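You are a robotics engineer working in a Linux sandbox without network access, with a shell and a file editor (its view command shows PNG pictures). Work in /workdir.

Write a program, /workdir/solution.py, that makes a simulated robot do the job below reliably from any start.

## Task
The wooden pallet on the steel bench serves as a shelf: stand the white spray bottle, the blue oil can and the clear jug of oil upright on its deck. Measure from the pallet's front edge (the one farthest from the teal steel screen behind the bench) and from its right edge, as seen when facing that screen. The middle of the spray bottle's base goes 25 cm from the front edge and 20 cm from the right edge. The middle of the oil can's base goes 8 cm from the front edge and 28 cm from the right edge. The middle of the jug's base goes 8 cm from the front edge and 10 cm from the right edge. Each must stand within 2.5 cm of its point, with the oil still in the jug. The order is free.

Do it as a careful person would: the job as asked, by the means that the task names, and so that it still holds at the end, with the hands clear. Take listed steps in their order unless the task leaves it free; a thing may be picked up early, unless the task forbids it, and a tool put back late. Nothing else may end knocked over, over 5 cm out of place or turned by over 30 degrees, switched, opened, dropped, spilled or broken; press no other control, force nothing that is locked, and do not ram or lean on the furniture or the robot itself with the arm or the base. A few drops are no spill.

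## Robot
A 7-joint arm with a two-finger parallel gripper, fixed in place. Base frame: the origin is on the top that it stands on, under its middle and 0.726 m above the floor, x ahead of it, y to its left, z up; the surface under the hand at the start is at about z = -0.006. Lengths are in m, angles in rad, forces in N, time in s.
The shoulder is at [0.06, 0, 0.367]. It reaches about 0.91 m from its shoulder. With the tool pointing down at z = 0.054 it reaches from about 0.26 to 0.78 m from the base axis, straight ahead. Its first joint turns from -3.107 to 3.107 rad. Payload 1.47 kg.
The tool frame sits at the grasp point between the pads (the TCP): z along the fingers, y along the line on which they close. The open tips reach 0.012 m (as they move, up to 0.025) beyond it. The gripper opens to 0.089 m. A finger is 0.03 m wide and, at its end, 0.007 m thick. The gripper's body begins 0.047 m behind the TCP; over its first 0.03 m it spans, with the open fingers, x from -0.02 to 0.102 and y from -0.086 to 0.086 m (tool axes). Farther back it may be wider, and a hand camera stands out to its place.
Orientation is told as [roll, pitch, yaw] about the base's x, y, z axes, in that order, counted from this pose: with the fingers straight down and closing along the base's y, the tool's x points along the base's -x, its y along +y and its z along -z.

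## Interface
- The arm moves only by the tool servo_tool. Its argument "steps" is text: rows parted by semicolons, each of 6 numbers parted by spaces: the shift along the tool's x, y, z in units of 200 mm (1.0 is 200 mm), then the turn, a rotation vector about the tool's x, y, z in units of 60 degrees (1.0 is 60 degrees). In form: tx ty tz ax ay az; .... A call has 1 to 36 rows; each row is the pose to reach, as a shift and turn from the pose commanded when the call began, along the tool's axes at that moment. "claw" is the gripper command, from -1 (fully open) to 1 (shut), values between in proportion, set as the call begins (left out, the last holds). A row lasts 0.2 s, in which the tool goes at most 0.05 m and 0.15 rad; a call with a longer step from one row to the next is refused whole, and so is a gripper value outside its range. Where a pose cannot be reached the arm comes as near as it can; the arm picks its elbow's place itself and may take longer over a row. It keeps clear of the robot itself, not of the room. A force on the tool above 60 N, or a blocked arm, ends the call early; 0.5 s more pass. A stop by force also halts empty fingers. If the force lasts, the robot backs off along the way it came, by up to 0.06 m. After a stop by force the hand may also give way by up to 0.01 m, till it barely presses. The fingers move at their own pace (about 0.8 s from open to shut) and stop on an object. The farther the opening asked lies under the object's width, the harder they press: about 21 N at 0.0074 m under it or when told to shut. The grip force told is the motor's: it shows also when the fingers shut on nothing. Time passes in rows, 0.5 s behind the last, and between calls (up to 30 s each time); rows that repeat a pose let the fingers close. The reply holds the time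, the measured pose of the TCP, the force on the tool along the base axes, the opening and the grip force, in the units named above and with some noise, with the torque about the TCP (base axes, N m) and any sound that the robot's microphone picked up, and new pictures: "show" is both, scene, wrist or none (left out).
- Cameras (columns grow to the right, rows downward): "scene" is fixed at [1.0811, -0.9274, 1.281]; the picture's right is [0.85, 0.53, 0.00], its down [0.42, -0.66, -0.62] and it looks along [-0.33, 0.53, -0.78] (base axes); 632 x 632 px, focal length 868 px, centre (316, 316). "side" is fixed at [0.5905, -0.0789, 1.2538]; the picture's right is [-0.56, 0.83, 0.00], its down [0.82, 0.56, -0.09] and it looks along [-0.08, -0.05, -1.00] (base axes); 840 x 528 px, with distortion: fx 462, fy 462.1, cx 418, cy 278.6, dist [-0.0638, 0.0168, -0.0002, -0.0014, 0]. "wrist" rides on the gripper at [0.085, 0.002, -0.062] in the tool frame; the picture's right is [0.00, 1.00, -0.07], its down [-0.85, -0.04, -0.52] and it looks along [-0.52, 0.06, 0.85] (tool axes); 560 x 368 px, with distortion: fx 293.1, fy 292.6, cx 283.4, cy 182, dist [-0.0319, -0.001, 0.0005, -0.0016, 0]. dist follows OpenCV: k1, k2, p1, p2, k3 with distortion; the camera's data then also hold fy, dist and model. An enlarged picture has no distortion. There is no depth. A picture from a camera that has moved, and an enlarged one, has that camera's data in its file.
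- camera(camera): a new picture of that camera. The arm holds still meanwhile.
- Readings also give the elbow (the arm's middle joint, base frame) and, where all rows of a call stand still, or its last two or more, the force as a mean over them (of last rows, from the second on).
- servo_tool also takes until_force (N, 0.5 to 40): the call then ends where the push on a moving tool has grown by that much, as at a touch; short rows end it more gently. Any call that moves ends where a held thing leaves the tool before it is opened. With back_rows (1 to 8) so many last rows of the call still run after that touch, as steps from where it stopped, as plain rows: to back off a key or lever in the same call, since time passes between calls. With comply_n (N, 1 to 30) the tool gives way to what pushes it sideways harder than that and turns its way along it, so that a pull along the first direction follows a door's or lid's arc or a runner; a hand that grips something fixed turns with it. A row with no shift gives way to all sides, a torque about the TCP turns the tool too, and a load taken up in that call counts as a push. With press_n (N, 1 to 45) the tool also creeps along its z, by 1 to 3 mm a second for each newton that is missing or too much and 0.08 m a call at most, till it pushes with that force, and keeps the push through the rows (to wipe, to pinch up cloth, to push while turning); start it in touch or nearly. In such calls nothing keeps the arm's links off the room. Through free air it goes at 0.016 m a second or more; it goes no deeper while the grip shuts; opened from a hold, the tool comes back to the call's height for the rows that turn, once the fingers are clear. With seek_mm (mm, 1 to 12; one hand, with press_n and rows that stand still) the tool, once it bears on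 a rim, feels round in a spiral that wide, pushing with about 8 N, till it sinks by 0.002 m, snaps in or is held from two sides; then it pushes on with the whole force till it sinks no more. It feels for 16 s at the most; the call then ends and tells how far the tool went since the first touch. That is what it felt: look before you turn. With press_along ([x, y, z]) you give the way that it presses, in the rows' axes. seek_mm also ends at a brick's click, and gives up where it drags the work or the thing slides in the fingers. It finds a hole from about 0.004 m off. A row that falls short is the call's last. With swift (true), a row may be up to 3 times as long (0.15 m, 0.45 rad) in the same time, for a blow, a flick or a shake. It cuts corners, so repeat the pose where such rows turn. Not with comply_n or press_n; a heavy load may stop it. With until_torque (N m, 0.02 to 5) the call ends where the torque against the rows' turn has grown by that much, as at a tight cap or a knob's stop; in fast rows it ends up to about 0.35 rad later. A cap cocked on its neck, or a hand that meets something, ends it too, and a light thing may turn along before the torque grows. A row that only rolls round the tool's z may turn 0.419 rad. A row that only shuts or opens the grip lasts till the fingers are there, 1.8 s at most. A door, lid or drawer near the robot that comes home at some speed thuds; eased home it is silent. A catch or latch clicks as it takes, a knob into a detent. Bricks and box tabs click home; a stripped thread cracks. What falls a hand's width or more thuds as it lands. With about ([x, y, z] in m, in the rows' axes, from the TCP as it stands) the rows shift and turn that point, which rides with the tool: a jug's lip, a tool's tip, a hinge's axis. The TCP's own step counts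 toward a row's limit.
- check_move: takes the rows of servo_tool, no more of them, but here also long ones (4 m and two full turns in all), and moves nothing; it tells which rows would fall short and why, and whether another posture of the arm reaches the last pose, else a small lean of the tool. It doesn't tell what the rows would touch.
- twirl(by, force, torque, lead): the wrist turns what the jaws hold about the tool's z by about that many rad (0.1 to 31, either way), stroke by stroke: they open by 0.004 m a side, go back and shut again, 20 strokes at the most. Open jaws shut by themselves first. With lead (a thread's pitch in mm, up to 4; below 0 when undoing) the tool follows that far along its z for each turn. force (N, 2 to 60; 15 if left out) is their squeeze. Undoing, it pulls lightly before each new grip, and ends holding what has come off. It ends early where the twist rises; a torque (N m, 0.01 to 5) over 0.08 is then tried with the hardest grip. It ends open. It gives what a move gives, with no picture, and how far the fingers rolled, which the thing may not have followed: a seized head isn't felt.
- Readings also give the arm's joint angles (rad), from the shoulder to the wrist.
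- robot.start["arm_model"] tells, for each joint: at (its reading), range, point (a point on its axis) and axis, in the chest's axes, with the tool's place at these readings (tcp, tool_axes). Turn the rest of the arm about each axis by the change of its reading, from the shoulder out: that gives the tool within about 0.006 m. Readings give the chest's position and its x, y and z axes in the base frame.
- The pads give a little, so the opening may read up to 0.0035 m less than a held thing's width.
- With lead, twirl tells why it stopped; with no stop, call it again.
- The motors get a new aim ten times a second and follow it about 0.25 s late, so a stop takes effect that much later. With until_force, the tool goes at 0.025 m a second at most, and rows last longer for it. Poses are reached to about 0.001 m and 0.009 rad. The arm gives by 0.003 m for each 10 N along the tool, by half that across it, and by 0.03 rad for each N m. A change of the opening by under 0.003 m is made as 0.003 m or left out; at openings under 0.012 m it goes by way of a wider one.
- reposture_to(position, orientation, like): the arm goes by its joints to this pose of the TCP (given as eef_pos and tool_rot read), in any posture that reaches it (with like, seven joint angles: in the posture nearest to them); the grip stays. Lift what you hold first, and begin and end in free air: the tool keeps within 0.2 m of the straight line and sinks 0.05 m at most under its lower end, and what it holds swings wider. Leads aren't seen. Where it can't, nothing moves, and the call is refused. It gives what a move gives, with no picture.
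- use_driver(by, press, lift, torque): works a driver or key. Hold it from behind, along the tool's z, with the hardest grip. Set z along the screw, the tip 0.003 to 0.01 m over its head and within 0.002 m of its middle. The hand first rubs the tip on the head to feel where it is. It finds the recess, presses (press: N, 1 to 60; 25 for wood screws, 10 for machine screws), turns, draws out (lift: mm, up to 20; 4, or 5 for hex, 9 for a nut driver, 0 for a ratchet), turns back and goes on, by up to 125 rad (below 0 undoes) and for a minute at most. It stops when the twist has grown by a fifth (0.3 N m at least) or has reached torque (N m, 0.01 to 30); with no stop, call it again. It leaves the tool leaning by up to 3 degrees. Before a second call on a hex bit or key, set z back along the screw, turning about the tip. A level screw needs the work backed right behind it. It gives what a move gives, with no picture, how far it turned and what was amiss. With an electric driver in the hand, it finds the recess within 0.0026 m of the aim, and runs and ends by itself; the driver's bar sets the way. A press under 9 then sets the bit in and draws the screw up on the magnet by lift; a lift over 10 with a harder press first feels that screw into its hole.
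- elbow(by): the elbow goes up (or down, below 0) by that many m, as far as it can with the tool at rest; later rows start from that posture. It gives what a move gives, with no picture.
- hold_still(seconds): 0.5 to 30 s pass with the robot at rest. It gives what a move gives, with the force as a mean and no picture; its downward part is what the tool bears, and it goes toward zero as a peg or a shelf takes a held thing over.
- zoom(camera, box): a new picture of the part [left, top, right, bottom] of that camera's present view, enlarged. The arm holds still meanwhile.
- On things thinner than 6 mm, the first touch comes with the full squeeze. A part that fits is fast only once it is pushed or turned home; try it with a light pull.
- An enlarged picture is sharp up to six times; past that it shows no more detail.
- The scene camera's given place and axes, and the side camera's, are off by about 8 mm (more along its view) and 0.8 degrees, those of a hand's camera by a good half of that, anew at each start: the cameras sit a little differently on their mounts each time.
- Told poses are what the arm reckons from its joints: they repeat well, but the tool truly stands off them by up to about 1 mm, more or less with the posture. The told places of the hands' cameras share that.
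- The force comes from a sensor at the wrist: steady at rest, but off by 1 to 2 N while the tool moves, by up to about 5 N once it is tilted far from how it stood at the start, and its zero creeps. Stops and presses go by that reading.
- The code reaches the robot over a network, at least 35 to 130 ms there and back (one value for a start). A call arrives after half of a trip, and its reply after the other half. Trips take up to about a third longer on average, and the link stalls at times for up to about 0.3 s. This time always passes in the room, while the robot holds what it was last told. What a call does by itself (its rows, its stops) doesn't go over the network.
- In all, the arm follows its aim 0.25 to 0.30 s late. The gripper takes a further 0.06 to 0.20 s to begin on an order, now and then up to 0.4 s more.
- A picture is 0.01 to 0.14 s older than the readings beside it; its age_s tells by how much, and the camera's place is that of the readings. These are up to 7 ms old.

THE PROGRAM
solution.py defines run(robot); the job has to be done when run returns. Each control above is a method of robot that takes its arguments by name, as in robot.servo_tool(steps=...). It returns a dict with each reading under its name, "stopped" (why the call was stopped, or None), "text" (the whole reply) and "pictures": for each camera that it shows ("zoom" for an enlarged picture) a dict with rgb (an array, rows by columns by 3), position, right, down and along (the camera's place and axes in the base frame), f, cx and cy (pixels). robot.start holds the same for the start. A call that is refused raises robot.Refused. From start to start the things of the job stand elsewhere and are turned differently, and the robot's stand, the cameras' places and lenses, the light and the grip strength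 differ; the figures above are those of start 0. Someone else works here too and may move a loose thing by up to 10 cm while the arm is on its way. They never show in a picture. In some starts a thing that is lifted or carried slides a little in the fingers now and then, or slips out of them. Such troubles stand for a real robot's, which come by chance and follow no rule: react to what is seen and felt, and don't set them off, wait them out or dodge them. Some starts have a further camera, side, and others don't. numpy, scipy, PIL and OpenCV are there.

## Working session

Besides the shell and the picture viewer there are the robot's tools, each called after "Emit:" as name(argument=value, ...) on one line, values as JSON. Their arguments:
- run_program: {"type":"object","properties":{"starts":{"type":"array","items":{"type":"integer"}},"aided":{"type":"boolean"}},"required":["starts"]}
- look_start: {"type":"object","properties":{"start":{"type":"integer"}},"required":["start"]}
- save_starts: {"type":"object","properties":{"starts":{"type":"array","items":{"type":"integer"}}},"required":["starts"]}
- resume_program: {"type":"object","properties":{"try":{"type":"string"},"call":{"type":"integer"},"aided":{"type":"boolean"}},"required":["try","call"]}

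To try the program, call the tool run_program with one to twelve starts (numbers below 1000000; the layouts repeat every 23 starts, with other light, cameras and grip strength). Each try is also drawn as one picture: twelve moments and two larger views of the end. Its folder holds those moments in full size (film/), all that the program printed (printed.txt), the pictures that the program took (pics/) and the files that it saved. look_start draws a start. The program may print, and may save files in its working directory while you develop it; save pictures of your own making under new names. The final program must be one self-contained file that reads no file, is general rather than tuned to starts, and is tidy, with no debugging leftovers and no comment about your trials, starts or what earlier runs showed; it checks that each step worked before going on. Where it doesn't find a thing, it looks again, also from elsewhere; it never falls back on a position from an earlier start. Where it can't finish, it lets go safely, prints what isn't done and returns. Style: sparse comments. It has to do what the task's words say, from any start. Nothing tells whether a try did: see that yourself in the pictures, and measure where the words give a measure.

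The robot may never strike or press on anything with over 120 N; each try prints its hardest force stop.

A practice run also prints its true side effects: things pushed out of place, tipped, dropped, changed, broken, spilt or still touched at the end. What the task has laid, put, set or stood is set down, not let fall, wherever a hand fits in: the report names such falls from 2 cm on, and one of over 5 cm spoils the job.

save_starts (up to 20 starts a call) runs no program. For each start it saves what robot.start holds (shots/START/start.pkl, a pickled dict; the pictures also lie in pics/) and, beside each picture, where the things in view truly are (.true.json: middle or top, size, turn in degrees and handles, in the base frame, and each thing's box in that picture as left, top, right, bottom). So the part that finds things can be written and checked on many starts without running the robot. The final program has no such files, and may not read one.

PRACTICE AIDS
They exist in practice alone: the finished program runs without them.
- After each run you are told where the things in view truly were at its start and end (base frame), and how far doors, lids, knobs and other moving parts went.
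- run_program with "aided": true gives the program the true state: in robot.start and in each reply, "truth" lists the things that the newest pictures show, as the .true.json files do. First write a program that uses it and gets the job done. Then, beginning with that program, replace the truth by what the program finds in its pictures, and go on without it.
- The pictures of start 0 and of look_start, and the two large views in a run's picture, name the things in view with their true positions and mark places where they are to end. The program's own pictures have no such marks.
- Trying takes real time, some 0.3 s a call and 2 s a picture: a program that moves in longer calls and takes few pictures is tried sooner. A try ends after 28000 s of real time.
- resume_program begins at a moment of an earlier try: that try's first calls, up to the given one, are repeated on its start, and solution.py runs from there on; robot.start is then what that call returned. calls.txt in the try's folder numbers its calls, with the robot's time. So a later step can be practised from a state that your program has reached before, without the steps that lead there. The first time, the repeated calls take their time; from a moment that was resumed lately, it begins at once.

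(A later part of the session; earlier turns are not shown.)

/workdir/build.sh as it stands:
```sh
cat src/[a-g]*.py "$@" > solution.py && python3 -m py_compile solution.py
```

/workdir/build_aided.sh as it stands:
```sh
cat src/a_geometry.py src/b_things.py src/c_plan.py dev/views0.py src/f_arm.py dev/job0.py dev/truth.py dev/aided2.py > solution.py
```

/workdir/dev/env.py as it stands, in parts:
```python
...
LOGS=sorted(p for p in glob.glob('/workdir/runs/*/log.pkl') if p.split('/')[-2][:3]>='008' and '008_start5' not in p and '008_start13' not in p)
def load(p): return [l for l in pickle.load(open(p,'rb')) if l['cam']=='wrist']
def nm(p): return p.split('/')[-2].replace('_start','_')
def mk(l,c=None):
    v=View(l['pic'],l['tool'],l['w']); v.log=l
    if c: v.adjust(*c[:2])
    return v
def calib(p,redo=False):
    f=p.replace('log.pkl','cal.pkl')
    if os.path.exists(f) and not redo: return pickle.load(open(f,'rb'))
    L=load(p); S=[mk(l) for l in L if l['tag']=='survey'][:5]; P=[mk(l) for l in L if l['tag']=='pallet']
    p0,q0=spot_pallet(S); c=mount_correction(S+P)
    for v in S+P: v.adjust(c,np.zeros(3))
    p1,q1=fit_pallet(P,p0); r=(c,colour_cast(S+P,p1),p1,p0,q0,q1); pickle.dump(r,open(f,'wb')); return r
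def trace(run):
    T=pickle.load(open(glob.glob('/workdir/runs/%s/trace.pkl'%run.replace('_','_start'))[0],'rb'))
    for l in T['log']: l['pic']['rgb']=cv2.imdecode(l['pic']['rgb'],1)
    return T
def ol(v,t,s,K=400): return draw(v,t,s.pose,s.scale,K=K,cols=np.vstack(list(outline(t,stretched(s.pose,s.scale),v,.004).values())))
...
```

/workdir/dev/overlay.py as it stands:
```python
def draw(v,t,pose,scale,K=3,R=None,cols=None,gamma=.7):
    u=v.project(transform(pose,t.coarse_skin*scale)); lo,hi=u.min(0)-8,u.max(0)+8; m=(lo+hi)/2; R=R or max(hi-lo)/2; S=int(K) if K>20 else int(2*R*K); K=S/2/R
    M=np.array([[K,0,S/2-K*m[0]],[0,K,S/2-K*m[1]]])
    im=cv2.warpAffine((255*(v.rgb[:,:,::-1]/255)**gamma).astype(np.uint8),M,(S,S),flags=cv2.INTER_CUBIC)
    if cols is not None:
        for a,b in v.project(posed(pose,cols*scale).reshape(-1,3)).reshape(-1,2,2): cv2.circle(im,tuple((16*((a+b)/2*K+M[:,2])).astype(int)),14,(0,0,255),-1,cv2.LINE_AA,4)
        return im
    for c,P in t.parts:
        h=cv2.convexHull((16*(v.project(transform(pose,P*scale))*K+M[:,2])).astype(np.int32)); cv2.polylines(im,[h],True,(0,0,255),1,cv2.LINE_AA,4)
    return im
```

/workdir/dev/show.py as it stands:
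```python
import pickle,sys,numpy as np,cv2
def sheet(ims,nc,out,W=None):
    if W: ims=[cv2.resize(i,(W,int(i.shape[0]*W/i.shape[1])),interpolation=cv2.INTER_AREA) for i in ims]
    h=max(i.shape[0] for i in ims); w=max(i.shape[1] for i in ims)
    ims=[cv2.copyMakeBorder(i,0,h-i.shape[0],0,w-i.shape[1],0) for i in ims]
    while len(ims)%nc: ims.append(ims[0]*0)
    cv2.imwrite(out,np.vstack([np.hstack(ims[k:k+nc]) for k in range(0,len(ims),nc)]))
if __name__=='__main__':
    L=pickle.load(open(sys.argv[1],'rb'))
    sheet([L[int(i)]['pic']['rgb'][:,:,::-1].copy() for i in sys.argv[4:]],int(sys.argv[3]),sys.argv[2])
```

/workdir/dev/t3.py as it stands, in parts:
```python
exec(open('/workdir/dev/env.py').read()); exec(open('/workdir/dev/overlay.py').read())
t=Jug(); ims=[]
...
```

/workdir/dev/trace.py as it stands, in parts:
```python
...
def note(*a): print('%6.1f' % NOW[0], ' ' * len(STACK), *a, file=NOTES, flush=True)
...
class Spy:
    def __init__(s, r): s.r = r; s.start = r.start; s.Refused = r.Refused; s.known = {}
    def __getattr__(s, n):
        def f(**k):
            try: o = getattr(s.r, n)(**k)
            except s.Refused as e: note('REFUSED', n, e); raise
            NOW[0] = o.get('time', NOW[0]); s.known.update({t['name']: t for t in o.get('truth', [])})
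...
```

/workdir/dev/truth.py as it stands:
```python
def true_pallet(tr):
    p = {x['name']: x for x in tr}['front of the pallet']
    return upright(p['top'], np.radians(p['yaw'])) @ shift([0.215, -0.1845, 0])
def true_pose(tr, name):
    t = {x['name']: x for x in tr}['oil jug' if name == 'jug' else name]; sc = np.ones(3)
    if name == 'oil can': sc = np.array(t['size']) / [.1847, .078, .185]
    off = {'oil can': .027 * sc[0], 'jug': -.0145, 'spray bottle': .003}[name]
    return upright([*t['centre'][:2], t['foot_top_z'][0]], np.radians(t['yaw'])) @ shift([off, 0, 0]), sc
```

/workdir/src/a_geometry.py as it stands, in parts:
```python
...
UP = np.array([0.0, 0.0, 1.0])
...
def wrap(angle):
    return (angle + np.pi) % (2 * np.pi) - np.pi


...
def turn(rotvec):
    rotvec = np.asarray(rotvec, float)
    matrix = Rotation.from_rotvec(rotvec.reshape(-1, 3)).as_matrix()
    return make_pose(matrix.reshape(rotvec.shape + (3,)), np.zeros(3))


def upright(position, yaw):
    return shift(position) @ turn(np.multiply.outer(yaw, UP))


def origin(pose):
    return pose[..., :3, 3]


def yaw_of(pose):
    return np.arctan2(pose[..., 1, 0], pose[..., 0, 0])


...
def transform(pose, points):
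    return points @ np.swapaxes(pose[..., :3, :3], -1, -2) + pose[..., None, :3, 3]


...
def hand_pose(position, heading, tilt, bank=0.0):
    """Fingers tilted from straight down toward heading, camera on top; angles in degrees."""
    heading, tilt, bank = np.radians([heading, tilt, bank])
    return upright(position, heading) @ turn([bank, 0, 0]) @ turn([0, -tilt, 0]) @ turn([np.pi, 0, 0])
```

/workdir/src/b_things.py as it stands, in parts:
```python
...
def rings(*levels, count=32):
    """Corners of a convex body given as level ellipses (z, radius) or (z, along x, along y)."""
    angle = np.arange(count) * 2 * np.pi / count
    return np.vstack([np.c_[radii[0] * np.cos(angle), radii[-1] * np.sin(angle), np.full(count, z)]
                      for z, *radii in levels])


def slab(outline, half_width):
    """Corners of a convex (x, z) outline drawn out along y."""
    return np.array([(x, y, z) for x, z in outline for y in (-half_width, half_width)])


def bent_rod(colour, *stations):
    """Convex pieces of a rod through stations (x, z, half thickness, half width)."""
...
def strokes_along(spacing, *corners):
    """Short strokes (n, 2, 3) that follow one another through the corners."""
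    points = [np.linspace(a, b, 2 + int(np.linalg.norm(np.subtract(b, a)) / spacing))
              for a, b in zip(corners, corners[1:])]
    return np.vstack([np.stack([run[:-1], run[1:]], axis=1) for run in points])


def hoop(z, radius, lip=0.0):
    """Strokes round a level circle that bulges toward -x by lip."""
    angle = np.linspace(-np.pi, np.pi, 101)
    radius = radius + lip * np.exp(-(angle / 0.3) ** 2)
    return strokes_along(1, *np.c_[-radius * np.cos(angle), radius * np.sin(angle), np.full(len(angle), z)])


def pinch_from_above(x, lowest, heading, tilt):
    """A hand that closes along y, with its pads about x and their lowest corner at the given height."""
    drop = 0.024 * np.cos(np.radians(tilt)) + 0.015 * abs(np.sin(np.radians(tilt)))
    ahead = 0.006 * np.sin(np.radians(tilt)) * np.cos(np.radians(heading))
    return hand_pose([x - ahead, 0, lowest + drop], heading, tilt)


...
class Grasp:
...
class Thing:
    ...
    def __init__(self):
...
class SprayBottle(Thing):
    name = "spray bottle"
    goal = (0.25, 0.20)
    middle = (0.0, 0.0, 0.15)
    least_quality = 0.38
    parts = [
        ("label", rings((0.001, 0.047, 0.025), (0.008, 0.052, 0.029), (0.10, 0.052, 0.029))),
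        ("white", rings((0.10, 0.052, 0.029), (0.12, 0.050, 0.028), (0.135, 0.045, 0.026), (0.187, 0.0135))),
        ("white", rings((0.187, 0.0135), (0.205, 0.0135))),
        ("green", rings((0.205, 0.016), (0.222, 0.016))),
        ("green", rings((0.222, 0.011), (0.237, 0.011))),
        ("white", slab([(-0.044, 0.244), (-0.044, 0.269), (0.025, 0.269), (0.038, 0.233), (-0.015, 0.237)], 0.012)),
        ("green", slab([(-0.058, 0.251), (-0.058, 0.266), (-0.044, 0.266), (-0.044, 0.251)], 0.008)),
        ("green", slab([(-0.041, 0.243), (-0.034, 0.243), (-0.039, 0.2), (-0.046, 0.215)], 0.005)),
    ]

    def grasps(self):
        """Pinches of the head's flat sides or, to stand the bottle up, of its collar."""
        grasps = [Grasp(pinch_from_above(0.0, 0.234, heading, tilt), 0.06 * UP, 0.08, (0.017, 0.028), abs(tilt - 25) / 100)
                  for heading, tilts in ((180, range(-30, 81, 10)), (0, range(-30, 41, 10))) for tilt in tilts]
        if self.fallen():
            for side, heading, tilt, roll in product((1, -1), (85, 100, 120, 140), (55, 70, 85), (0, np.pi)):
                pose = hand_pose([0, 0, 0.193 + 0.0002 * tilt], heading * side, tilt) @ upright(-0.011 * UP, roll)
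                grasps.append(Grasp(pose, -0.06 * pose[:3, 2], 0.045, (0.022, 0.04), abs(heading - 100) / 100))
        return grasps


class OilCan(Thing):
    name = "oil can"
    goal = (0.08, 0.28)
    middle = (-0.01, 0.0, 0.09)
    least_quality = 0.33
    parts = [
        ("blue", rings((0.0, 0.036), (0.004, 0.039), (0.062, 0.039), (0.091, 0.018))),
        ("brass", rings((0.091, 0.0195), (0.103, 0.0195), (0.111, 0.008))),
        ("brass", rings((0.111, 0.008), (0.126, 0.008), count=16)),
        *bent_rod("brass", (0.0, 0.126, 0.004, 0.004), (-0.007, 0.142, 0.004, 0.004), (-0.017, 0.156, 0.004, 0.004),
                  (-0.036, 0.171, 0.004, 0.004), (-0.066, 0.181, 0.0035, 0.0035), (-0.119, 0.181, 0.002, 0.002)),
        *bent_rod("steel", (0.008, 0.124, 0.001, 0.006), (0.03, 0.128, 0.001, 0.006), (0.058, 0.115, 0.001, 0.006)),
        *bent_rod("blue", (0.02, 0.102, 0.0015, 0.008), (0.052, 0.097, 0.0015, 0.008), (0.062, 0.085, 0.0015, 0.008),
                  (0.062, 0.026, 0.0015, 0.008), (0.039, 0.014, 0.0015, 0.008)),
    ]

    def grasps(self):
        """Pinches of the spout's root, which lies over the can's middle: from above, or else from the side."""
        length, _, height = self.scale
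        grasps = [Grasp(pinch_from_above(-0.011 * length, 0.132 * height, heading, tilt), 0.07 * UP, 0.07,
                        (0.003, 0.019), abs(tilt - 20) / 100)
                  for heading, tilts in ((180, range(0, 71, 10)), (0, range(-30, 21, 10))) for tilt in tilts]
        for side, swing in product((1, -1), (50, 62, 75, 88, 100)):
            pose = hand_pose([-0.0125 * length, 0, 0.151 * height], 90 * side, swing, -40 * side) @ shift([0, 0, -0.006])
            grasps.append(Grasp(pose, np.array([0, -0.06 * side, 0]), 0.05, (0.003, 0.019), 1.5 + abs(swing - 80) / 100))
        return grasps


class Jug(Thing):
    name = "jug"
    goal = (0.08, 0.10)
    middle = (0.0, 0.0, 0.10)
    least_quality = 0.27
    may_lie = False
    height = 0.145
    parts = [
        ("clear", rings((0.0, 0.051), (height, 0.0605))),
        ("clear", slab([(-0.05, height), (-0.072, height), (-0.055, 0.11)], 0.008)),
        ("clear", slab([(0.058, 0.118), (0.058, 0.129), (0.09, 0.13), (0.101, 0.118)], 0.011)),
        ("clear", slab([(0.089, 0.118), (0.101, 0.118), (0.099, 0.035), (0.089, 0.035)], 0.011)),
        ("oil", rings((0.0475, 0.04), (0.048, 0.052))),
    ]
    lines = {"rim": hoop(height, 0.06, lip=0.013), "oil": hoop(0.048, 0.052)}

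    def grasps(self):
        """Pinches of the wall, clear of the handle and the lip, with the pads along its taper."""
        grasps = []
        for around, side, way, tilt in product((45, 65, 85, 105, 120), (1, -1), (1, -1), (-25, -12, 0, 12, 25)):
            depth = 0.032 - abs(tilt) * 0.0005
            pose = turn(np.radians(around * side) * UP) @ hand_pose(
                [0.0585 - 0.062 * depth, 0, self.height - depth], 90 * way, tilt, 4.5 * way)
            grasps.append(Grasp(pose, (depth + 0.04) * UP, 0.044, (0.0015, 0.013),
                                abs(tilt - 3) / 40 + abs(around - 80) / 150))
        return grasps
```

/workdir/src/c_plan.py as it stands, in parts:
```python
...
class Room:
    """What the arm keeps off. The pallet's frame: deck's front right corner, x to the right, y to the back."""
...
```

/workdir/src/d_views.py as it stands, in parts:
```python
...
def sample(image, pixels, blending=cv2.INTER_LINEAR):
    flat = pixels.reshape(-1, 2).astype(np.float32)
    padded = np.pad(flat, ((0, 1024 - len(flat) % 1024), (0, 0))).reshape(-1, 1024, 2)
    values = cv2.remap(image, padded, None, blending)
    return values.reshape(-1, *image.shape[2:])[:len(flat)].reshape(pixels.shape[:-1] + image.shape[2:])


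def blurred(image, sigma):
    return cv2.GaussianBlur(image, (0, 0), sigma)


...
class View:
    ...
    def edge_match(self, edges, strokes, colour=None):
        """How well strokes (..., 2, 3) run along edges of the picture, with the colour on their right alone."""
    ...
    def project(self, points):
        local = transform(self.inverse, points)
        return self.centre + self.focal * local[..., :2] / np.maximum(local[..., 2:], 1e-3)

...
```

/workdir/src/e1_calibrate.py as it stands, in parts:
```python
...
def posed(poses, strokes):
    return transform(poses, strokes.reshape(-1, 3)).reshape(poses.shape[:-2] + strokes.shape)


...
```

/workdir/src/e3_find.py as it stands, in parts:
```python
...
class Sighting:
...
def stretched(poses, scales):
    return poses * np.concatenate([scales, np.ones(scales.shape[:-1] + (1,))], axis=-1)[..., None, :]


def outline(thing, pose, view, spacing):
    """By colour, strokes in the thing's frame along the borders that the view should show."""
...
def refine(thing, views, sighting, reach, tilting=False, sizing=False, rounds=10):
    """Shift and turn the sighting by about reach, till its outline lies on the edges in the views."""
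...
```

View /workdir/v/a.jpg

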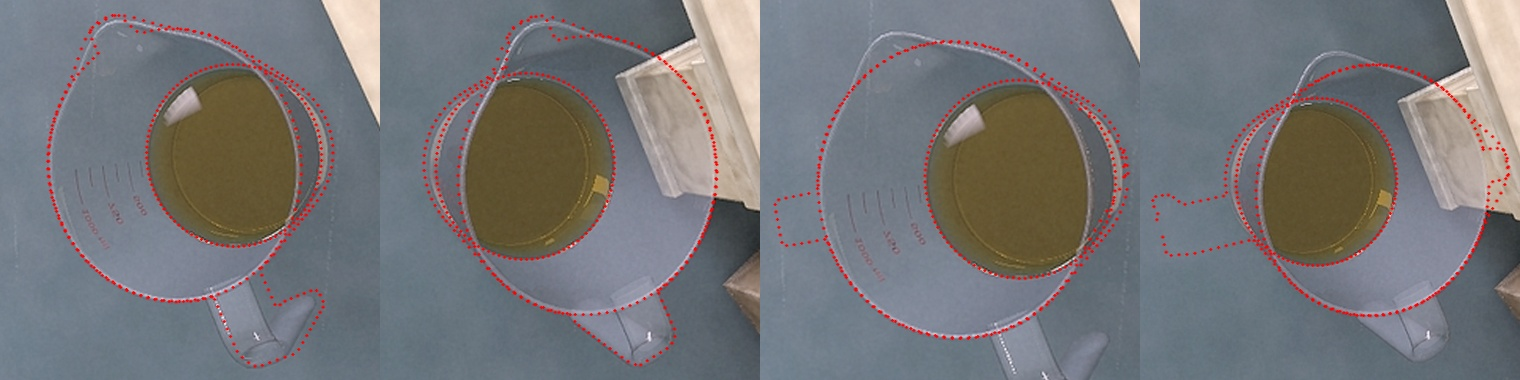

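```bash
cd /workdir && export OMP_NUM_THREADS=1 && cat > dev/fitmodel.py <<'E'
exec(open('/workdir/dev/env.py').read()); exec(open('/workdir/dev/overlay.py').read())
import re
cv2.setNumThreads(1)
TEXT={'jug':'''parts = [
        ("clear", rings((0.0, <0.051>), (0.145, <0.0605>))),
        ("clear", np.vstack([slab([(<-0.052>, 0.145)], <0.026>), slab([(<-0.072>, 0.145), (-0.055, 0.11)], <0.004>)])),
        *bent_rod("clear", (0.058, <0.124>, <0.005>, <0.01>), (<0.083>, <0.125>, <0.005>, <0.01>), (<0.094>, <0.115>, <0.005>, <0.01>),
                  (<0.095>, <0.07>, <0.005>, <0.01>), (<0.093>, <0.037>, <0.004>, <0.009>)),
        ("oil", rings((0.0475, 0.04), (0.048, <0.052>))),
    ]
lines = {"rim": hoop(<0.145>, <0.06>, <0.013>, <0.030>*10), "oil": hoop(<0.048>, <0.052>)}''',
'oil can':'''parts = [
        ("blue", rings((0.0, 0.036), (0.004, <0.039>), (<0.062>, <0.039>), (<0.091>, 0.018))),
        ("brass", rings((<0.091>, <0.0195>), (<0.103>, <0.0195>), (<0.111>, 0.008))),
        ("brass", rings((0.111, <0.008>), (<0.126>, <0.008>), count=16)),
        *bent_rod("brass", (0.0, 0.126, 0.004, 0.004), (<-0.007>, 0.142, <0.004>, <0.004>), (<-0.017>, 0.156, <0.004>, <0.004>),
                  (-0.036, <0.171>, <0.004>, <0.004>), (-0.06, <0.18>, <0.0035>, <0.0035>), (-0.09, <0.182>, <0.003>, <0.003>), (<-0.119>, <0.181>, <0.002>, <0.002>)),
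        *bent_rod("steel", (0.008, <0.124>, 0.001, <0.006>), (0.03, <0.128>, 0.001, <0.006>), (<0.058>, <0.115>, 0.001, <0.006>)),
        *bent_rod("blue", (0.02, <0.102>, 0.0015, <0.008>), (<0.052>, <0.097>, 0.0015, <0.008>), (<0.062>, <0.085>, 0.0015, <0.008>),
                  (<0.062>, <0.026>, 0.0015, <0.008>), (0.039, <0.014>, 0.0015, 0.008)),
    ]
lines = {}''',
'spray bottle':'''parts = [
        ("label", rings((0.001, <0.047>, <0.025>), (0.008, <0.052>, <0.029>), (<0.10>, <0.052>, <0.029>))),
        ("white", rings((<0.10>, <0.052>, <0.029>), (0.12, <0.050>, <0.028>), (0.135, <0.045>, <0.026>), (<0.18>, 0.0135))),
        ("white", rings((0.175, <0.0135>), (0.205, <0.0135>))),
        ("green", rings((<0.205>, <0.016>), (<0.222>, <0.016>))),
        ("green", rings((0.222, <0.011>), (0.237, <0.011>))),
        ("white", np.vstack([slab([(<-0.042>, <0.245>), (<-0.042>, <0.267>), (<0.022>, <0.267>), (<0.034>, <0.235>), (-0.015, <0.238>)], <0.012>),
                             slab([(<-0.044>, <0.244>), (<-0.044>, <0.269>), (<0.025>, <0.269>), (<0.038>, <0.233>)], <0.007>)])),
        ("green", slab([(<-0.058>, <0.251>), (<-0.058>, <0.266>), (-0.044, <0.266>), (-0.044, 0.251)], <0.008>)),
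        *bent_rod("green", (<-0.037>, 0.243, <0.003>, <0.005>), (<-0.042>, 0.22, <0.003>, <0.005>), (<-0.04>, <0.198>, <0.002>, <0.004>)),
    ]
lines = {}'''}
def hoop(z, radius, lip=0.0, w=.3):
    angle = np.linspace(-np.pi, np.pi, 101)
    radius = radius + lip * np.exp(-(angle / w) ** 2)
    return strokes_along(1, *np.c_[-radius * np.cos(angle), radius * np.sin(angle), np.full(len(angle), z)])
for t in [t for t in (SprayBottle(),OilCan(),Jug()) if t.name[:3] in sys.argv[1:]]:
    txt=TEXT[t.name]; x0=np.array([float(a) for a in re.findall('<(.*?)>',txt)]); fmt=re.sub('<.*?>','%.4f',txt)
    def setm(x):
        d={}; exec(fmt%tuple(x),globals(),d); t.parts,t.lines=d['parts'],d['lines']
    S=[]
    for p in LOGS[1:]:
        L=load(p); c=calib(p); A=[l for l in L if l['tag']==t.name]; B=[l for l in L if l['tag'] in('above '+t.name,'pre '+t.name)][:2]
        for G in (A[:2]+B,A[-2:]):
            if [x for x in G[-1]['truth'] if x['name'].endswith(t.name)][0]['tilt']>5: continue
            V=[mk(l,c) for l in G]
            for v in V: v.tint=v.raw_edges=v.log=None; v.edges.pop('soft'); v.colours={k:a for k,a in v.colours.items() if k in [c for c,_ in t.parts]}
            S.append([V,Sighting(*true_pose(G[0]['truth'],t.name))])
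    def obj(x):
        setm(x); m=0
        for V,s in S:
            P=stretched(s.pose,s.scale)
            for v in V: m+=sum((v.edge_match(v.edges['sharp'],posed(P,st),c)-.25).sum() for c,st in outline(t,P,v,.004).items())
        return m/len(S)/300-.0015*(((x-x0)/.004)**2).sum()
    x=x0.copy(); setm(x)
    for step in(.002,.001,.001,.0005):
        for e in S: e[1]=refine(t,e[0],e[1],.001,rounds=6)
        print(t.name,'q',np.mean([e[1].quality for e in S]),min(e[1].quality for e in S),flush=True); f=obj(x)
        for k in range(len(x)):
            for d in(step,-step):
                ok=False
                while True:
                    y=x.copy(); y[k]+=d
                    if abs(y[k])<.0009: break
                    g=obj(y)
                    if g<=f: break
                    x,f,ok=y,g,True
                if ok: break
        setm(x)
    print(fmt%tuple(x),flush=True)
    sheet([ol(S[k][0][j],t,S[k][1],380) for k in(0,16) for j in range(len(S[k][0]))],4,'v/m_%s.jpg'%t.name[:3])
E
(python3 dev/fitmodel.py jug spr > /tmp/a.txt 2>&1 & python3 dev/fitmodel.py oil > /tmp/b.txt 2>&1; wait); cat /tmp/a.txt; echo; cat /tmp/b.txt
```

```text
spray bottle q 0.7759419066832433 0.5086132442077788
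spray bottle q 0.9509693995867309 0.6766041524951495
spray bottle q 1.0288953336763835 0.7207071977968614
spray bottle q 1.0227771671704853 0.7192722728623246
parts = [
        ("label", rings((0.001, 0.0470, 0.0250), (0.008, 0.0545, 0.0305), (0.1025, 0.0560, 0.0325))),
        ("white", rings((0.0960, 0.0540, 0.0300), (0.12, 0.0485, 0.0275), (0.135, 0.0410, 0.0230), (0.1830, 0.0135))),
        ("white", rings((0.175, 0.0145), (0.205, 0.0135))),
        ("green", rings((0.2060, 0.0160), (0.2220, 0.0170))),
        ("green", rings((0.222, 0.0110), (0.237, 0.0110))),
        ("white", np.vstack([slab([(-0.0415, 0.2495), (-0.0440, 0.2670), (0.0280, 0.2640), (0.0370, 0.2360), (-0.015, 0.2410)], 0.0120),
                             slab([(-0.0410, 0.2440), (-0.0420, 0.2700), (0.0235, 0.2700), (0.0400, 0.2340)], 0.0075)])),
        ("green", slab([(-0.0560, 0.2515), (-0.0580, 0.2660), (-0.044, 0.2640), (-0.044, 0.251)], 0.0080)),
        *bent_rod("green", (-0.0370, 0.243, 0.0030, 0.0060), (-0.0460, 0.22, 0.0010, 0.0070), (-0.0420, 0.1975, 0.0030, 0.0065)),
    ]
lines = {}
jug q 0.5161138221483091 0.4263852562880022
jug q 0.5362373989600511 0.43843054208620286
jug q 0.5553264005376398 0.4544947204221871
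jug q 0.5740868455811611 0.456653739488047
parts = [
        ("clear", rings((0.0, 0.0505), (0.145, 0.0600))),
        ("clear", np.vstack([slab([(-0.0520, 0.145)], 0.0270), slab([(-0.0690, 0.145), (-0.055, 0.11)], 0.0055)])),
        *bent_rod("clear", (0.058, 0.1255, 0.0050, 0.0100), (0.0850, 0.1250, 0.0030, 0.0100), (0.0975, 0.1170, 0.0045, 0.0105),
                  (0.0955, 0.0710, 0.0040, 0.0100), (0.0930, 0.0375, 0.0060, 0.0100)),
        ("oil", rings((0.0475, 0.04), (0.048, 0.0520))),
    ]
lines = {"rim": hoop(0.1445, 0.0600, 0.0095, 0.0240*10), "oil": hoop(0.0470, 0.0515)}

oil can q 0.6430293752242282 0.39220691240874217
oil can q 0.7912663581834058 0.5545058410306825
oil can q 0.8146567228895005 0.5705340549592516
oil can q 0.8203667342026663 0.579900887432717
parts = [
        ("blue", rings((0.0, 0.036), (0.004, 0.0390), (0.0665, 0.0390), (0.0910, 0.018))),
        ("brass", rings((0.0940, 0.0185), (0.1090, 0.0195), (0.1110, 0.008))),
        ("brass", rings((0.111, 0.0070), (0.1310, 0.0080), count=16)),
        *bent_rod("brass", (0.0, 0.126, 0.004, 0.004), (-0.0070, 0.142, 0.0040, 0.0050), (-0.0165, 0.156, 0.0040, 0.0045),
                  (-0.036, 0.1700, 0.0045, 0.0040), (-0.06, 0.1800, 0.0015, 0.0035), (-0.09, 0.1825, 0.0030, 0.0030), (-0.1210, 0.1810, 0.0020, 0.0025)),
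        *bent_rod("steel", (0.008, 0.1245, 0.001, 0.0065), (0.03, 0.1310, 0.001, 0.0060), (0.0600, 0.1180, 0.001, 0.0060)),
        *bent_rod("blue", (0.02, 0.1060, 0.0015, 0.0080), (0.0580, 0.0980, 0.0015, 0.0070), (0.0630, 0.0845, 0.0015, 0.0070),
                  (0.0615, 0.0295, 0.0015, 0.0070), (0.039, 0.0160, 0.0015, 0.008)),
    ]
lines = {}
```

View /workdir/v/m_jug.jpg

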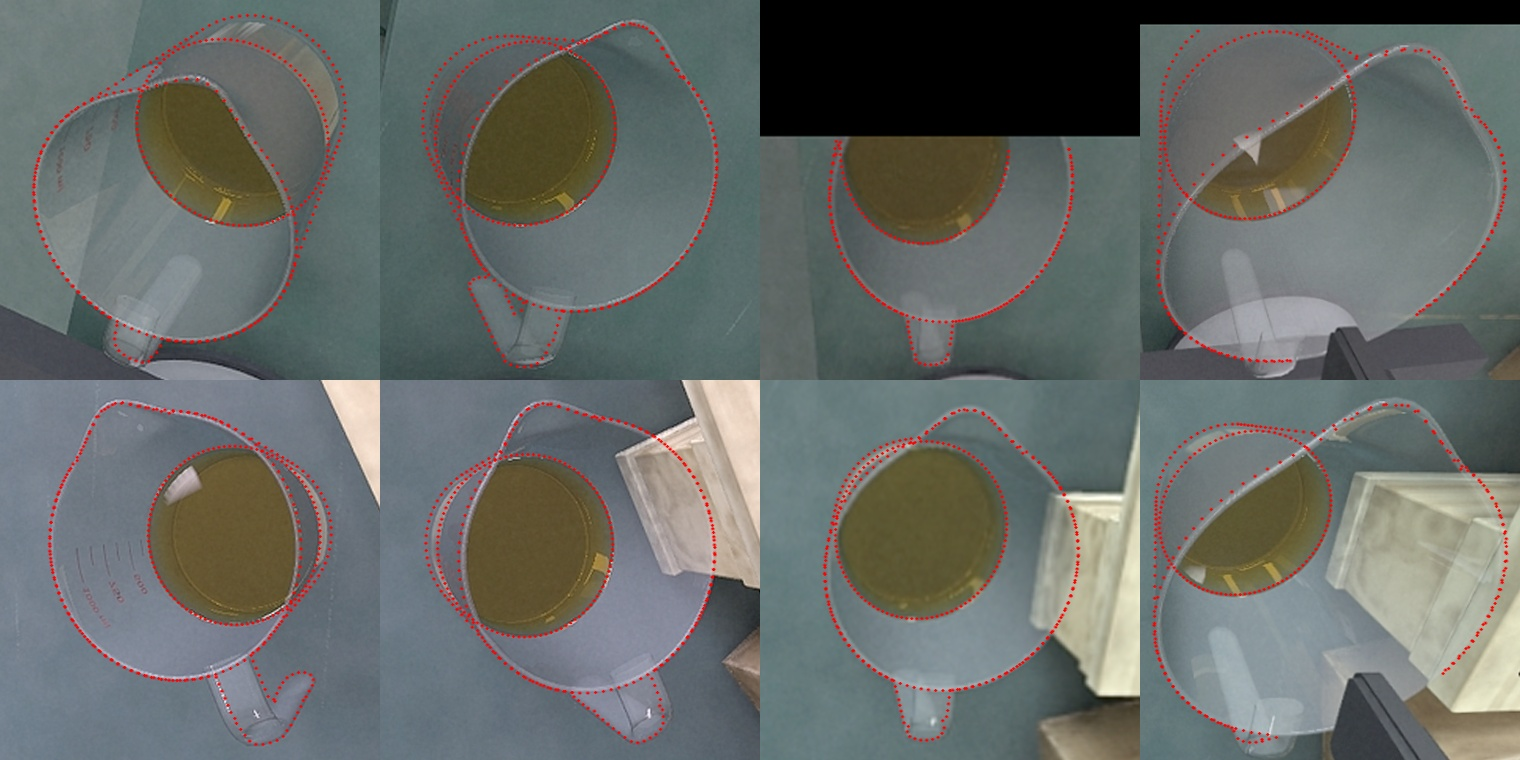

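```bash
cd /workdir && export OMP_NUM_THREADS=1 && cat > dev/t3.py <<'E'
exec(open('/workdir/dev/env.py').read())
t=Jug(); acc=0; n=0
ang=np.radians(np.arange(-180,180,.5)); rad=np.arange(.045,.085,.0002)
G=np.dstack([-np.outer(rad,np.cos(ang)),np.outer(rad,np.sin(ang)),np.full((len(rad),len(ang)),.145)])
for p in LOGS:
    L=load(p); c=calib(p); A=[l for l in L if l['tag']==t.name][:2]; V=[mk(l,c) for l in A]; P,sc=true_pose(A[0]['truth'],t.name)
    s=refine(t,V,Sighting(P,sc),.001); P=upright(origin(s.pose),yaw_of(P))
    for v in V:
        a=sample(v.tint[...,0],v.project(transform(P,G))); acc=acc+np.tanh((a-blurred(a,10))*15); n+=1
im=cv2.cvtColor(np.clip(128+acc/n*150,0,255).astype(np.uint8),cv2.COLOR_GRAY2BGR); im[25::50,::4]=(0,0,255); im[::4,::20]=(0,0,255)
cv2.imwrite('v/a.jpg',cv2.resize(im,None,fx=2,fy=2))
E
python3 dev/t3.py
```

```text
(no output)
```

View /workdir/v/a.jpg

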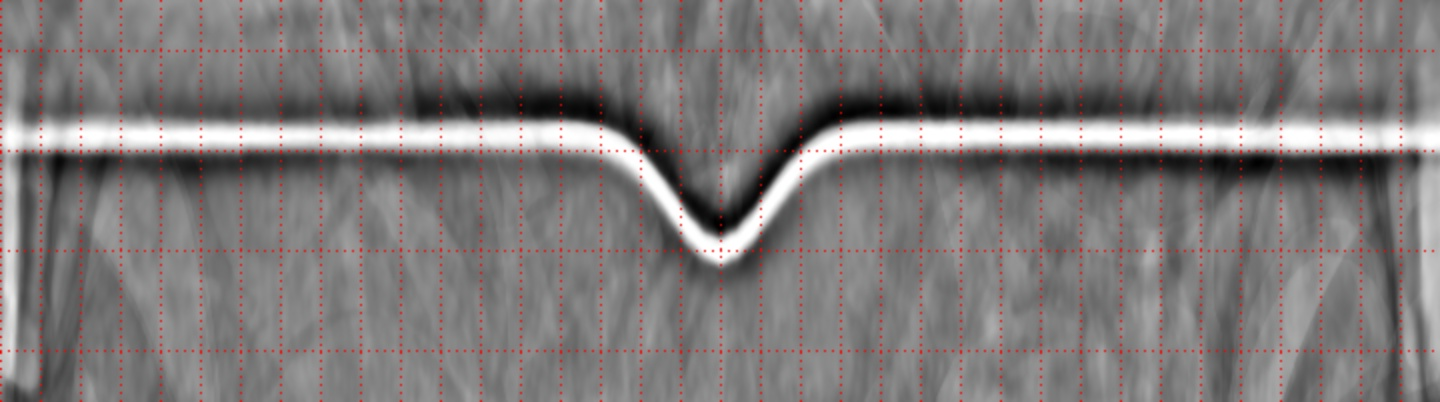

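```bash
cd /workdir && export OMP_NUM_THREADS=1 && python3 - <<'E'
import re
s=open('src/b_things.py').read()
def sub(cls,new):
    global s
    i=s.index('    parts = [',s.index('class '+cls)); j=s.index('    ]\n',i)+6
    s=s[:i]+new+s[j:]
sub('SprayBottle','''    parts = [
        ("label", rings((0.0, 0.047, 0.025), (0.008, 0.054, 0.03), (0.10, 0.054, 0.03))),
        ("white", rings((0.10, 0.054, 0.03), (0.12, 0.0485, 0.0275), (0.135, 0.041, 0.023), (0.183, 0.0135))),
        ("white", rings((0.175, 0.014), (0.206, 0.0135))),
        ("green", rings((0.206, 0.016), (0.222, 0.0165))),
        ("green", rings((0.222, 0.011), (0.237, 0.011))),
        ("white", np.vstack([slab([(-0.042, 0.248), (-0.043, 0.267), (0.027, 0.265), (0.037, 0.236), (-0.015, 0.241)], 0.012),
                             slab([(-0.041, 0.244), (-0.042, 0.27), (0.0235, 0.27), (0.04, 0.234)], 0.0075)])),
        ("green", slab([(-0.057, 0.251), (-0.057, 0.265), (-0.044, 0.265), (-0.044, 0.251)], 0.008)),
        *bent_rod("green", (-0.037, 0.243, 0.003, 0.006), (-0.045, 0.22, 0.002, 0.007), (-0.042, 0.198, 0.003, 0.006)),
    ]
''')
sub('OilCan','''    parts = [
        ("blue", rings((0.0, 0.036), (0.004, 0.039), (0.066, 0.039), (0.092, 0.018))),
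        ("brass", rings((0.094, 0.0185), (0.108, 0.0195), (0.113, 0.008))),
        ("brass", rings((0.113, 0.007), (0.131, 0.008), count=16)),
        *bent_rod("brass", (0.0, 0.126, 0.004, 0.004), (-0.007, 0.142, 0.004, 0.005), (-0.0165, 0.156, 0.004, 0.0045),
                  (-0.036, 0.17, 0.004, 0.004), (-0.06, 0.18, 0.003, 0.0035), (-0.09, 0.1825, 0.003, 0.003),
                  (-0.121, 0.181, 0.002, 0.0025)),
        *bent_rod("steel", (0.008, 0.1245, 0.001, 0.006), (0.03, 0.131, 0.001, 0.006), (0.06, 0.118, 0.001, 0.006)),
        *bent_rod("blue", (0.02, 0.106, 0.0015, 0.008), (0.057, 0.098, 0.0015, 0.007), (0.063, 0.0845, 0.0015, 0.007),
                  (0.0615, 0.0295, 0.0015, 0.007), (0.039, 0.016, 0.0015, 0.007)),
    ]
''')
sub('Jug','''    parts = [
        ("clear", rings((0.0, 0.0495), (height, 0.0603))),
        ("clear", np.vstack([slab([(-0.0535, height)], 0.028), slab([(-0.071, height), (-0.055, 0.11)], 0.005)])),
        *bent_rod("clear", (0.058, 0.1255, 0.005, 0.01), (0.085, 0.125, 0.004, 0.01), (0.0975, 0.117, 0.0045, 0.0105),
                  (0.0955, 0.071, 0.004, 0.01), (0.093, 0.0375, 0.005, 0.01)),
        ("oil", rings((0.0475, 0.04), (0.048, 0.052))),
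    ]
''')
s=s.replace('''{"rim": hoop(height, 0.06, lip=0.013), "oil": hoop(0.048, 0.052)}''','''{"rim": hoop(height, 0.0602, lip=0.011), "mouth": hoop(height, 0.057, lip=0.0114), "oil": hoop(0.047, 0.0515)}''').replace('(angle / 0.3)','(angle / 0.25)')
open('src/b_things.py','w').write(s)
E
cat > dev/tyaw.py <<'E'
exec(open('/workdir/dev/env.py').read()); exec(open('/workdir/dev/overlay.py').read())
t=Jug(); ims=[]
for p in LOGS:
    L=load(p); c=calib(p); room=Room(None,c[2]); A=[l for l in L if l['tag']==t.name][:2]; V=[mk(l,c) for l in A]; P,sc=true_pose(A[0]['truth'],t.name)
    R=[]
    for a in range(0,360,15):
        s=refine(t,V,refine(t,V,Sighting(P@turn(np.radians(a)*UP),sc),.003,rounds=5),.001,rounds=4)
        n=sum(len(x) for v in V for x in outline(t,s.pose,v,.004).values()); R.append((abs(np.degrees(wrap(yaw_of(s.pose)-yaw_of(P)))),s.quality,n,s))
    W=[r for r in R if r[0]>12]; w=max(W,key=lambda r:r[1]); w2=max(W,key=lambda r:(r[1]-.15)*r[2])
    print(nm(p),'true q%.2f n%d | wrong %3.0f q%.2f n%d | ratio q %.2f ev %.2f'%(*R[0][1:3],*w[:3],R[0][1]/w[1],(R[0][1]-.15)*R[0][2]/(w2[1]-.15)/w2[2]))
E
((python3 dev/tyaw.py; python3 dev/tfind.py placed) > /tmp/a.txt 2>&1 & python3 dev/tfind.py close > /tmp/b.txt 2>&1; wait); cat /tmp/a.txt; echo; cat /tmp/b.txt; python3 -c "
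import json
for n in ('oil jug','spray bottle'): print({tuple([x['size'] for x in json.load(open(f'shots/{i}/pics/000_scene.true.json'))['things'] if x['name']==n][0]) for i in range(32)})"
```

```text
008_4 true q0.54 n889 | wrong  57 q0.46 n870 | ratio q 1.17 ev 1.27
009_0 true q0.53 n877 | wrong  31 q0.44 n892 | ratio q 1.20 ev 1.28
009_13 true q0.50 n881 | wrong  25 q0.43 n885 | ratio q 1.17 ev 1.26
009_5 true q0.48 n860 | wrong  32 q0.40 n895 | ratio q 1.20 ev 1.27
009_6 true q0.55 n875 | wrong  28 q0.47 n876 | ratio q 1.17 ev 1.24
010_107 true q0.55 n888 | wrong  21 q0.46 n890 | ratio q 1.19 ev 1.28
010_17 true q0.55 n916 | wrong  15 q0.46 n909 | ratio q 1.20 ev 1.31
010_208 true q0.50 n882 | wrong  60 q0.43 n884 | ratio q 1.18 ev 1.26
010_309 true q0.61 n865 | wrong  12 q0.54 n874 | ratio q 1.14 ev 1.18
010_410 true q0.55 n888 | wrong 112 q0.49 n870 | ratio q 1.12 ev 1.20
010_511 true q0.40 n862 | wrong 149 q0.35 n910 | ratio q 1.16 ev 1.21
010_612 true q0.51 n912 | wrong 108 q0.43 n868 | ratio q 1.18 ev 1.34
010_713 true q0.48 n869 | wrong  15 q0.46 n866 | ratio q 1.06 ev 1.09
008_4      -2   -0    0° s  0   1 q0.96 |    2    1    1° s  0  -1 q0.72 |   -1    1    2° s  0  -1 q0.57 7.8s
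009_0      -1    0   -0° s  1  -1 q1.14 |    1    1    1° s  1   0 q0.86 |   -1   -1    1° s  0  -0 q0.57 7.6s
009_13     -1   -0    1° s  0  -1 q1.00 |    1   -0   -0° s  1  -0 q0.77 |   -1    0    1° s  0   0 q0.59 7.3s
009_5      -0   -1   -0° s -0  -2 q0.90 |    1   -0   -0° s  0  -1 q0.73 |   -0   -0    2° s  0  -1 q0.61 6.5s
009_6      -2   -1    0° s  0   1 q0.93 |    1    0    0° s -0  -0 q0.68 |   -1    0    3° s  0   0 q0.58 7.3s
010_107    -1    0    0° s  0   0 q0.91 |    1    0    0° s -0  -0 q0.73 |   -1    0   -2° s  0  -0 q0.54 7.8s
010_17     -1   -1    0° s  0  -1 q1.02 |    1   -1   -1° s  0  -1 q0.61 |   -0    1    1° s  0  -1 q0.48 7.4s
010_208    -1   -2    0° s  1  -1 q1.01 |   -2    0   -0° s  1   1 q0.83 |   -2   -2   -3° s  1   0 q0.45 7.5s
010_309    26   87 -105° s -3  -6 q0.26 TIP |    1   -1   -0° s  0   0 q0.89 |   -1    0   -1° s  0   0 q0.56 6.5s
010_410    -1    0    1° s  0  -1 q1.06 |    1    0    0° s  1   0 q0.91 |   -1   -0   -1° s  0  -1 q0.52 7.1s
010_511    -1   -0   -1° s -0  -2 q0.99 |    1    0   -0° s -1  -0 q0.83 |   -0   -0    0° s -1  -0 q0.59 7.4s
010_612    -1   -0   -0° s  0   0 q1.08 |   -0   -1    0° s  0   0 q0.89 |   -1   -2    1° s -0   0 q0.56 6.8s
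010_713   -19   22  -88° s  3  -0 q0.32 TIP |   -1    0    0° s  1   1 q0.89 |    0   -0   -0° s  1  -0 q0.52 6.3s

008_4      -2    1    0° s  0  -0 q0.95 |    2    1   -0° s  1   1 q0.92 |   -1    0   -2° s -0  -0 q0.59 7.4s
009_0      -1   -0   -0° s  1  -1 q1.22 |    1    1    0° s  1   1 q0.99 |   -2   -0    1° s  1  -1 q0.50 7.5s
009_13     -1    0    0° s  0  -1 q1.13 |    1    1    1° s  0   1 q0.95 |   -1    0    1° s -0   0 q0.51 7.7s
009_5      -2    0   -0° s  0  -0 q1.07 |    1    1    0° s -0   1 q0.98 |    1   -0    0° s -1   0 q0.50 7.9s
009_6      -0   -0    0° s  1   1 q1.04 |    1   -0    0° s  1   1 q0.79 |   -0   -1    0° s  1   0 q0.53 7.6s
010_107    -1    0    0° s  0   1 q1.04 |    1    1   -0° s  0   1 q0.86 |   -1    0   -1° s  0  -0 q0.57 7.9s
010_17     -1    0    1° s  0   1 q0.71 |   -1   -0   -0° s  1  -1 q0.78 |   -1    1    1° s  0  -0 q0.55 8.2s
010_208    -1   -1    0° s  1   0 q1.06 |   -2    0   -0° s  1   1 q0.83 |   -1   -1    1° s  1   0 q0.53 8.1s
010_309    -1    0    0° s  1  -0 q1.13 |    1   -1   -0° s  0   0 q0.89 |   -1    0    0° s  0  -0 q0.65 7.4s
010_410    -0    0   -0° s  1  -1 q1.18 |    1    0    1° s  0   1 q1.01 |   -1   -1    1° s  0  -1 q0.55 7.2s
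010_511    -1    1   -0° s -0  -1 q1.04 |    2    0    0° s -0   1 q1.07 |    0    1    0° s -1  -0 q0.48 7.5s
010_612    -1   -0    0° s  0  -1 q1.18 |    0    0    1° s  0   1 q1.01 |   -1    0    2° s -0   0 q0.55 7.3s
010_713    -1   -1   -0° s  1  -1 q1.14 |   -1    0    0° s  1   1 q0.89 |   -0   -1    1° s  1   0 q0.49 7.4s
{(0.173, 0.12, 0.145)}
{(0.111, 0.058, 0.27)}
```

```bash
cd /workdir && export OMP_NUM_THREADS=1 && python3 - <<'E'
s=open('src/b_things.py').read()
s=s.replace('least_quality = 0.38','least_quality = 0.45').replace('least_quality = 0.33','least_quality = 0.38').replace('least_quality = 0.27','least_quality = 0.26')
s=s.replace('''        grasps = [Grasp(pinch_from_above(0.0, 0.234, heading, tilt), 0.06 * UP, 0.08, (0.017, 0.028), abs(tilt - 25) / 100)
''','''        _, width, height = self.scale
        grasps = [Grasp(pinch_from_above(0.0, 0.233 * height, heading, tilt), 0.06 * UP, 0.08,
                        (0.017, 0.028 * width), abs(tilt - 25) / 100)
''').replace('''                pose = hand_pose([0, 0, 0.193 + 0.0002 * tilt], heading * side, tilt) @ upright(-0.011 * UP, roll)
''','''                pose = hand_pose((0.193 + 0.0002 * tilt) * height * UP, heading * side, tilt) @ upright(-0.011 * UP, roll)
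''')
s=s.replace('''            pose = turn(np.radians(around * side) * UP) @ hand_pose(
                [0.0585 - 0.062 * depth, 0, self.height - depth], 90 * way, tilt, 4.5 * way)
''','''            pose = turn(np.radians(around * side) * UP) @ hand_pose(
                [0.0585 - 0.062 * depth, 0, self.height - depth], 90 * way, tilt, 4.5 * way)
            pose[:3, 3] *= self.scale
''')
open('src/b_things.py','w').write(s)
s=open('dev/trace.py').read()
s=s.replace("""    def __init__(s, r): s.r = r; s.start = r.start; s.Refused = r.Refused; s.known = {}
""","""    def __init__(s, r):
        s.r = r; s.start = dict(r.start); s.Refused = r.Refused; s.known = {}
        if s.start.get('time', 1) > 0:
            note(list(s.start)); s.start.update(r.hold_still(seconds=.5)); s.start['pictures'] = r.camera(camera='wrist')['pictures']
""")
open('dev/trace.py','w').write(s)
E
sh build.sh dev/trace.py; sed -n 28,42p runs/010_start713/calls.txt; sed -n 28,46p runs/010_start309/calls.txt
```

```text
28 39.6 s camera
29 41.2 s servo_tool
30 44.2 s servo_tool
31 44.3 s camera
32 45.5 s hold_still
33 47.7 s servo_tool
34 49.6 s servo_tool
35 50.7 s hold_still
36 52.7 s servo_tool
37 54.3 s servo_tool
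38 55.1 s servo_tool
39 56.4 s servo_tool
40 58.2 s reposture_to
41 58.2 s zoom
42 60.8 s reposture_to
28 40.4 s servo_tool
29 43.5 s servo_tool
30 43.6 s camera
31 45.0 s hold_still
32 47.1 s servo_tool
33 50.4 s servo_tool
34 51.5 s hold_still
35 53.6 s servo_tool
36 56.1 s servo_tool
37 57.0 s servo_tool
38 58.5 s servo_tool
39 60.7 s reposture_to
40 60.9 s zoom
41 63.4 s reposture_to
42 63.5 s zoom
43 65.9 s reposture_to
44 66.0 s zoom
45 69.0 s reposture_to
46 69.3 s zoom
```

Emit:
resume_program(try="010_start713", call=39, aided=true)

```text
start 713: the program ran to its end; ended at 593 s after 263 calls; force stops 0; side effects: spray tipped; flat box was pushed out of place; spray was dropped, not set down; picture: runs/013_start713/film.png
truly, at the start (base frame, m): spray bottle middle [0.574, -0.081, 0.129], turned -176.0 degrees; front of the pallet top [0.626, -0.413, 0.124], turned -180.0 degrees; oil can middle [0.883, 0.035, 0.08], turned -93.0 degrees; oil jug middle [0.27, 0.058, 0.067], turned 178.0 degrees; steel sleeve middle [0.22, -0.391, 0.085], turned 139.0 degrees; rusty steel sleeve middle [0.173, -0.404, 0.087], turned 152.0 degrees; steel sleeve middle [0.272, -0.364, 0.069], turned -56.0 degrees; steel sleeve middle [0.253, -0.433, 0.075], turned -159.0 degrees; steel sleeve middle [0.293, -0.346, 0.064], turned -3.0 degrees; steel sleeve middle [0.23, -0.387, 0.062], turned -85.0 degrees; steel sleeve middle [0.189, -0.377, 0.061], turned -57.0 degrees; steel sleeve middle [0.158, -0.374, 0.06], turned -3.0 degrees; steel sleeve middle [0.227, -0.347, 0.045], turned 177.0 degrees; steel sleeve middle [0.278, -0.44, 0.06], turned -78.0 degrees; steel sleeve middle [0.181, -0.321, 0.048], turned 2.0 degrees; steel sleeve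 middle [0.249, -0.394, 0.044], turned -89.0 degrees
truly, at the end (base frame, m): spray bottle middle [0.594, -0.54, 0.202], turned 175.0 degrees; front of the pallet top [0.626, -0.413, 0.124], turned -180.0 degrees; oil can middle [0.699, -0.29, 0.21], turned -120.0 degrees; oil jug middle [0.503, -0.294, 0.197], turned 126.0 degrees; lined carton right flap middle [0.814, -0.446, 0.231], turned to 256.0 degrees (shut 0.0, open 256.0); paper wrapper middle [0.873, -0.315, 0.159], its own corners [[0.827, -0.332, 0.161], [0.92, -0.318, 0.161], [0.921, -0.298, 0.154], [0.825, -0.306, 0.154]], 29% lying open; lined carton near flap middle [0.944, -0.208, 0.269], turned to 186.0 degrees (shut 0.0, open 186.0); paper wrapper middle [0.872, -0.299, 0.139], its own corners [[0.918, -0.282, 0.143], [0.824, -0.294, 0.143], [0.825, -0.318, 0.132], [0.92, -0.306, 0.134]], 30% lying open; paper wrapper middle [0.877, -0.345, 0.16], its own corners [[0.924, -0.329, 0.165], [0.829, -0.341, 0.164], [0.83, -0.361, 0.152], [0.925, -0.352, 0.152]], 28% lying open; paper wrapper middle [0.875, -0.333, 0.139], its own corners [[0.829, -0.35, 0.144], [0.923, -0.338, 0.144], [0.922, -0.314, 0.132], [0.826, -0.326, 0.134]], 29% lying open; paper wrapper middle [0.878, -0.36, 0.139], its own corners [[0.925, -0.343, 0.144], [0.83, -0.355, 0.143], [0.832, -0.379, 0.132], [0.927, -0.367, 0.134]], 28% lying open; paper wrapper middle [0.883, -0.406, 0.16], its own corners [[0.836, -0.423, 0.162], [0.929, -0.408, 0.162], [0.93, -0.389, 0.154], [0.834, -0.398, 0.154]], 28% lying open; paper wrapper middle [0.882, -0.393, 0.139], its own corners [[0.835, -0.409, 0.145], [0.93, -0.396, 0.144], [0.928, -0.375, 0.132], [0.833, -0.386, 0.132]], 29% lying open; loose paper wrapper middle [0.714, -0.171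, 0.003], its own corners [[0.759, -0.149, -0.001], [0.665, -0.17, -0.002], [0.672, -0.204, -0.006], [0.766, -0.183, -0.004]], 38% lying open; paper wrapper middle [0.887, -0.436, 0.16], its own corners [[0.933, -0.419, 0.163], [0.84, -0.432, 0.162], [0.839, -0.452, 0.15], [0.935, -0.444, 0.151]], 29% lying open; paper wrapper middle [0.885, -0.42, 0.139], its own corners [[0.931, -0.402, 0.142], [0.837, -0.415, 0.142], [0.838, -0.44, 0.133], [0.934, -0.428, 0.135]], 29% lying open
truly, parts that move: spray bottle trigger turns from 0 (shut) to 20 (open) degrees: -0 at the start, -0 to -0 on the way, -0 at the end; lined carton near flap turns from 0 (shut) to 186 (open) degrees: 186 at the start, 186 to 186 on the way, 186 at the end; lined carton right flap turns from 0 (shut) to 256 (open) degrees: 256 at the start, 256 to 256 on the way, 256 at the end; small carton near flap turns from 0 (shut) to 172 (open) degrees: 172 at the start, 172 to 172 on the way, 172 at the end; waste carton right flap turns from 0 (shut) to 174 (open) degrees: 174 at the start, 174 to 174 on the way, 174 at the end
spray bottle: it left the hand
spray bottle: it left the hand
spray bottle: it left the hand
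Not done: the spray bottle isn't on its point.
The oil can stands 7 mm from its point.
The jug stands 3 mm from its point.
```

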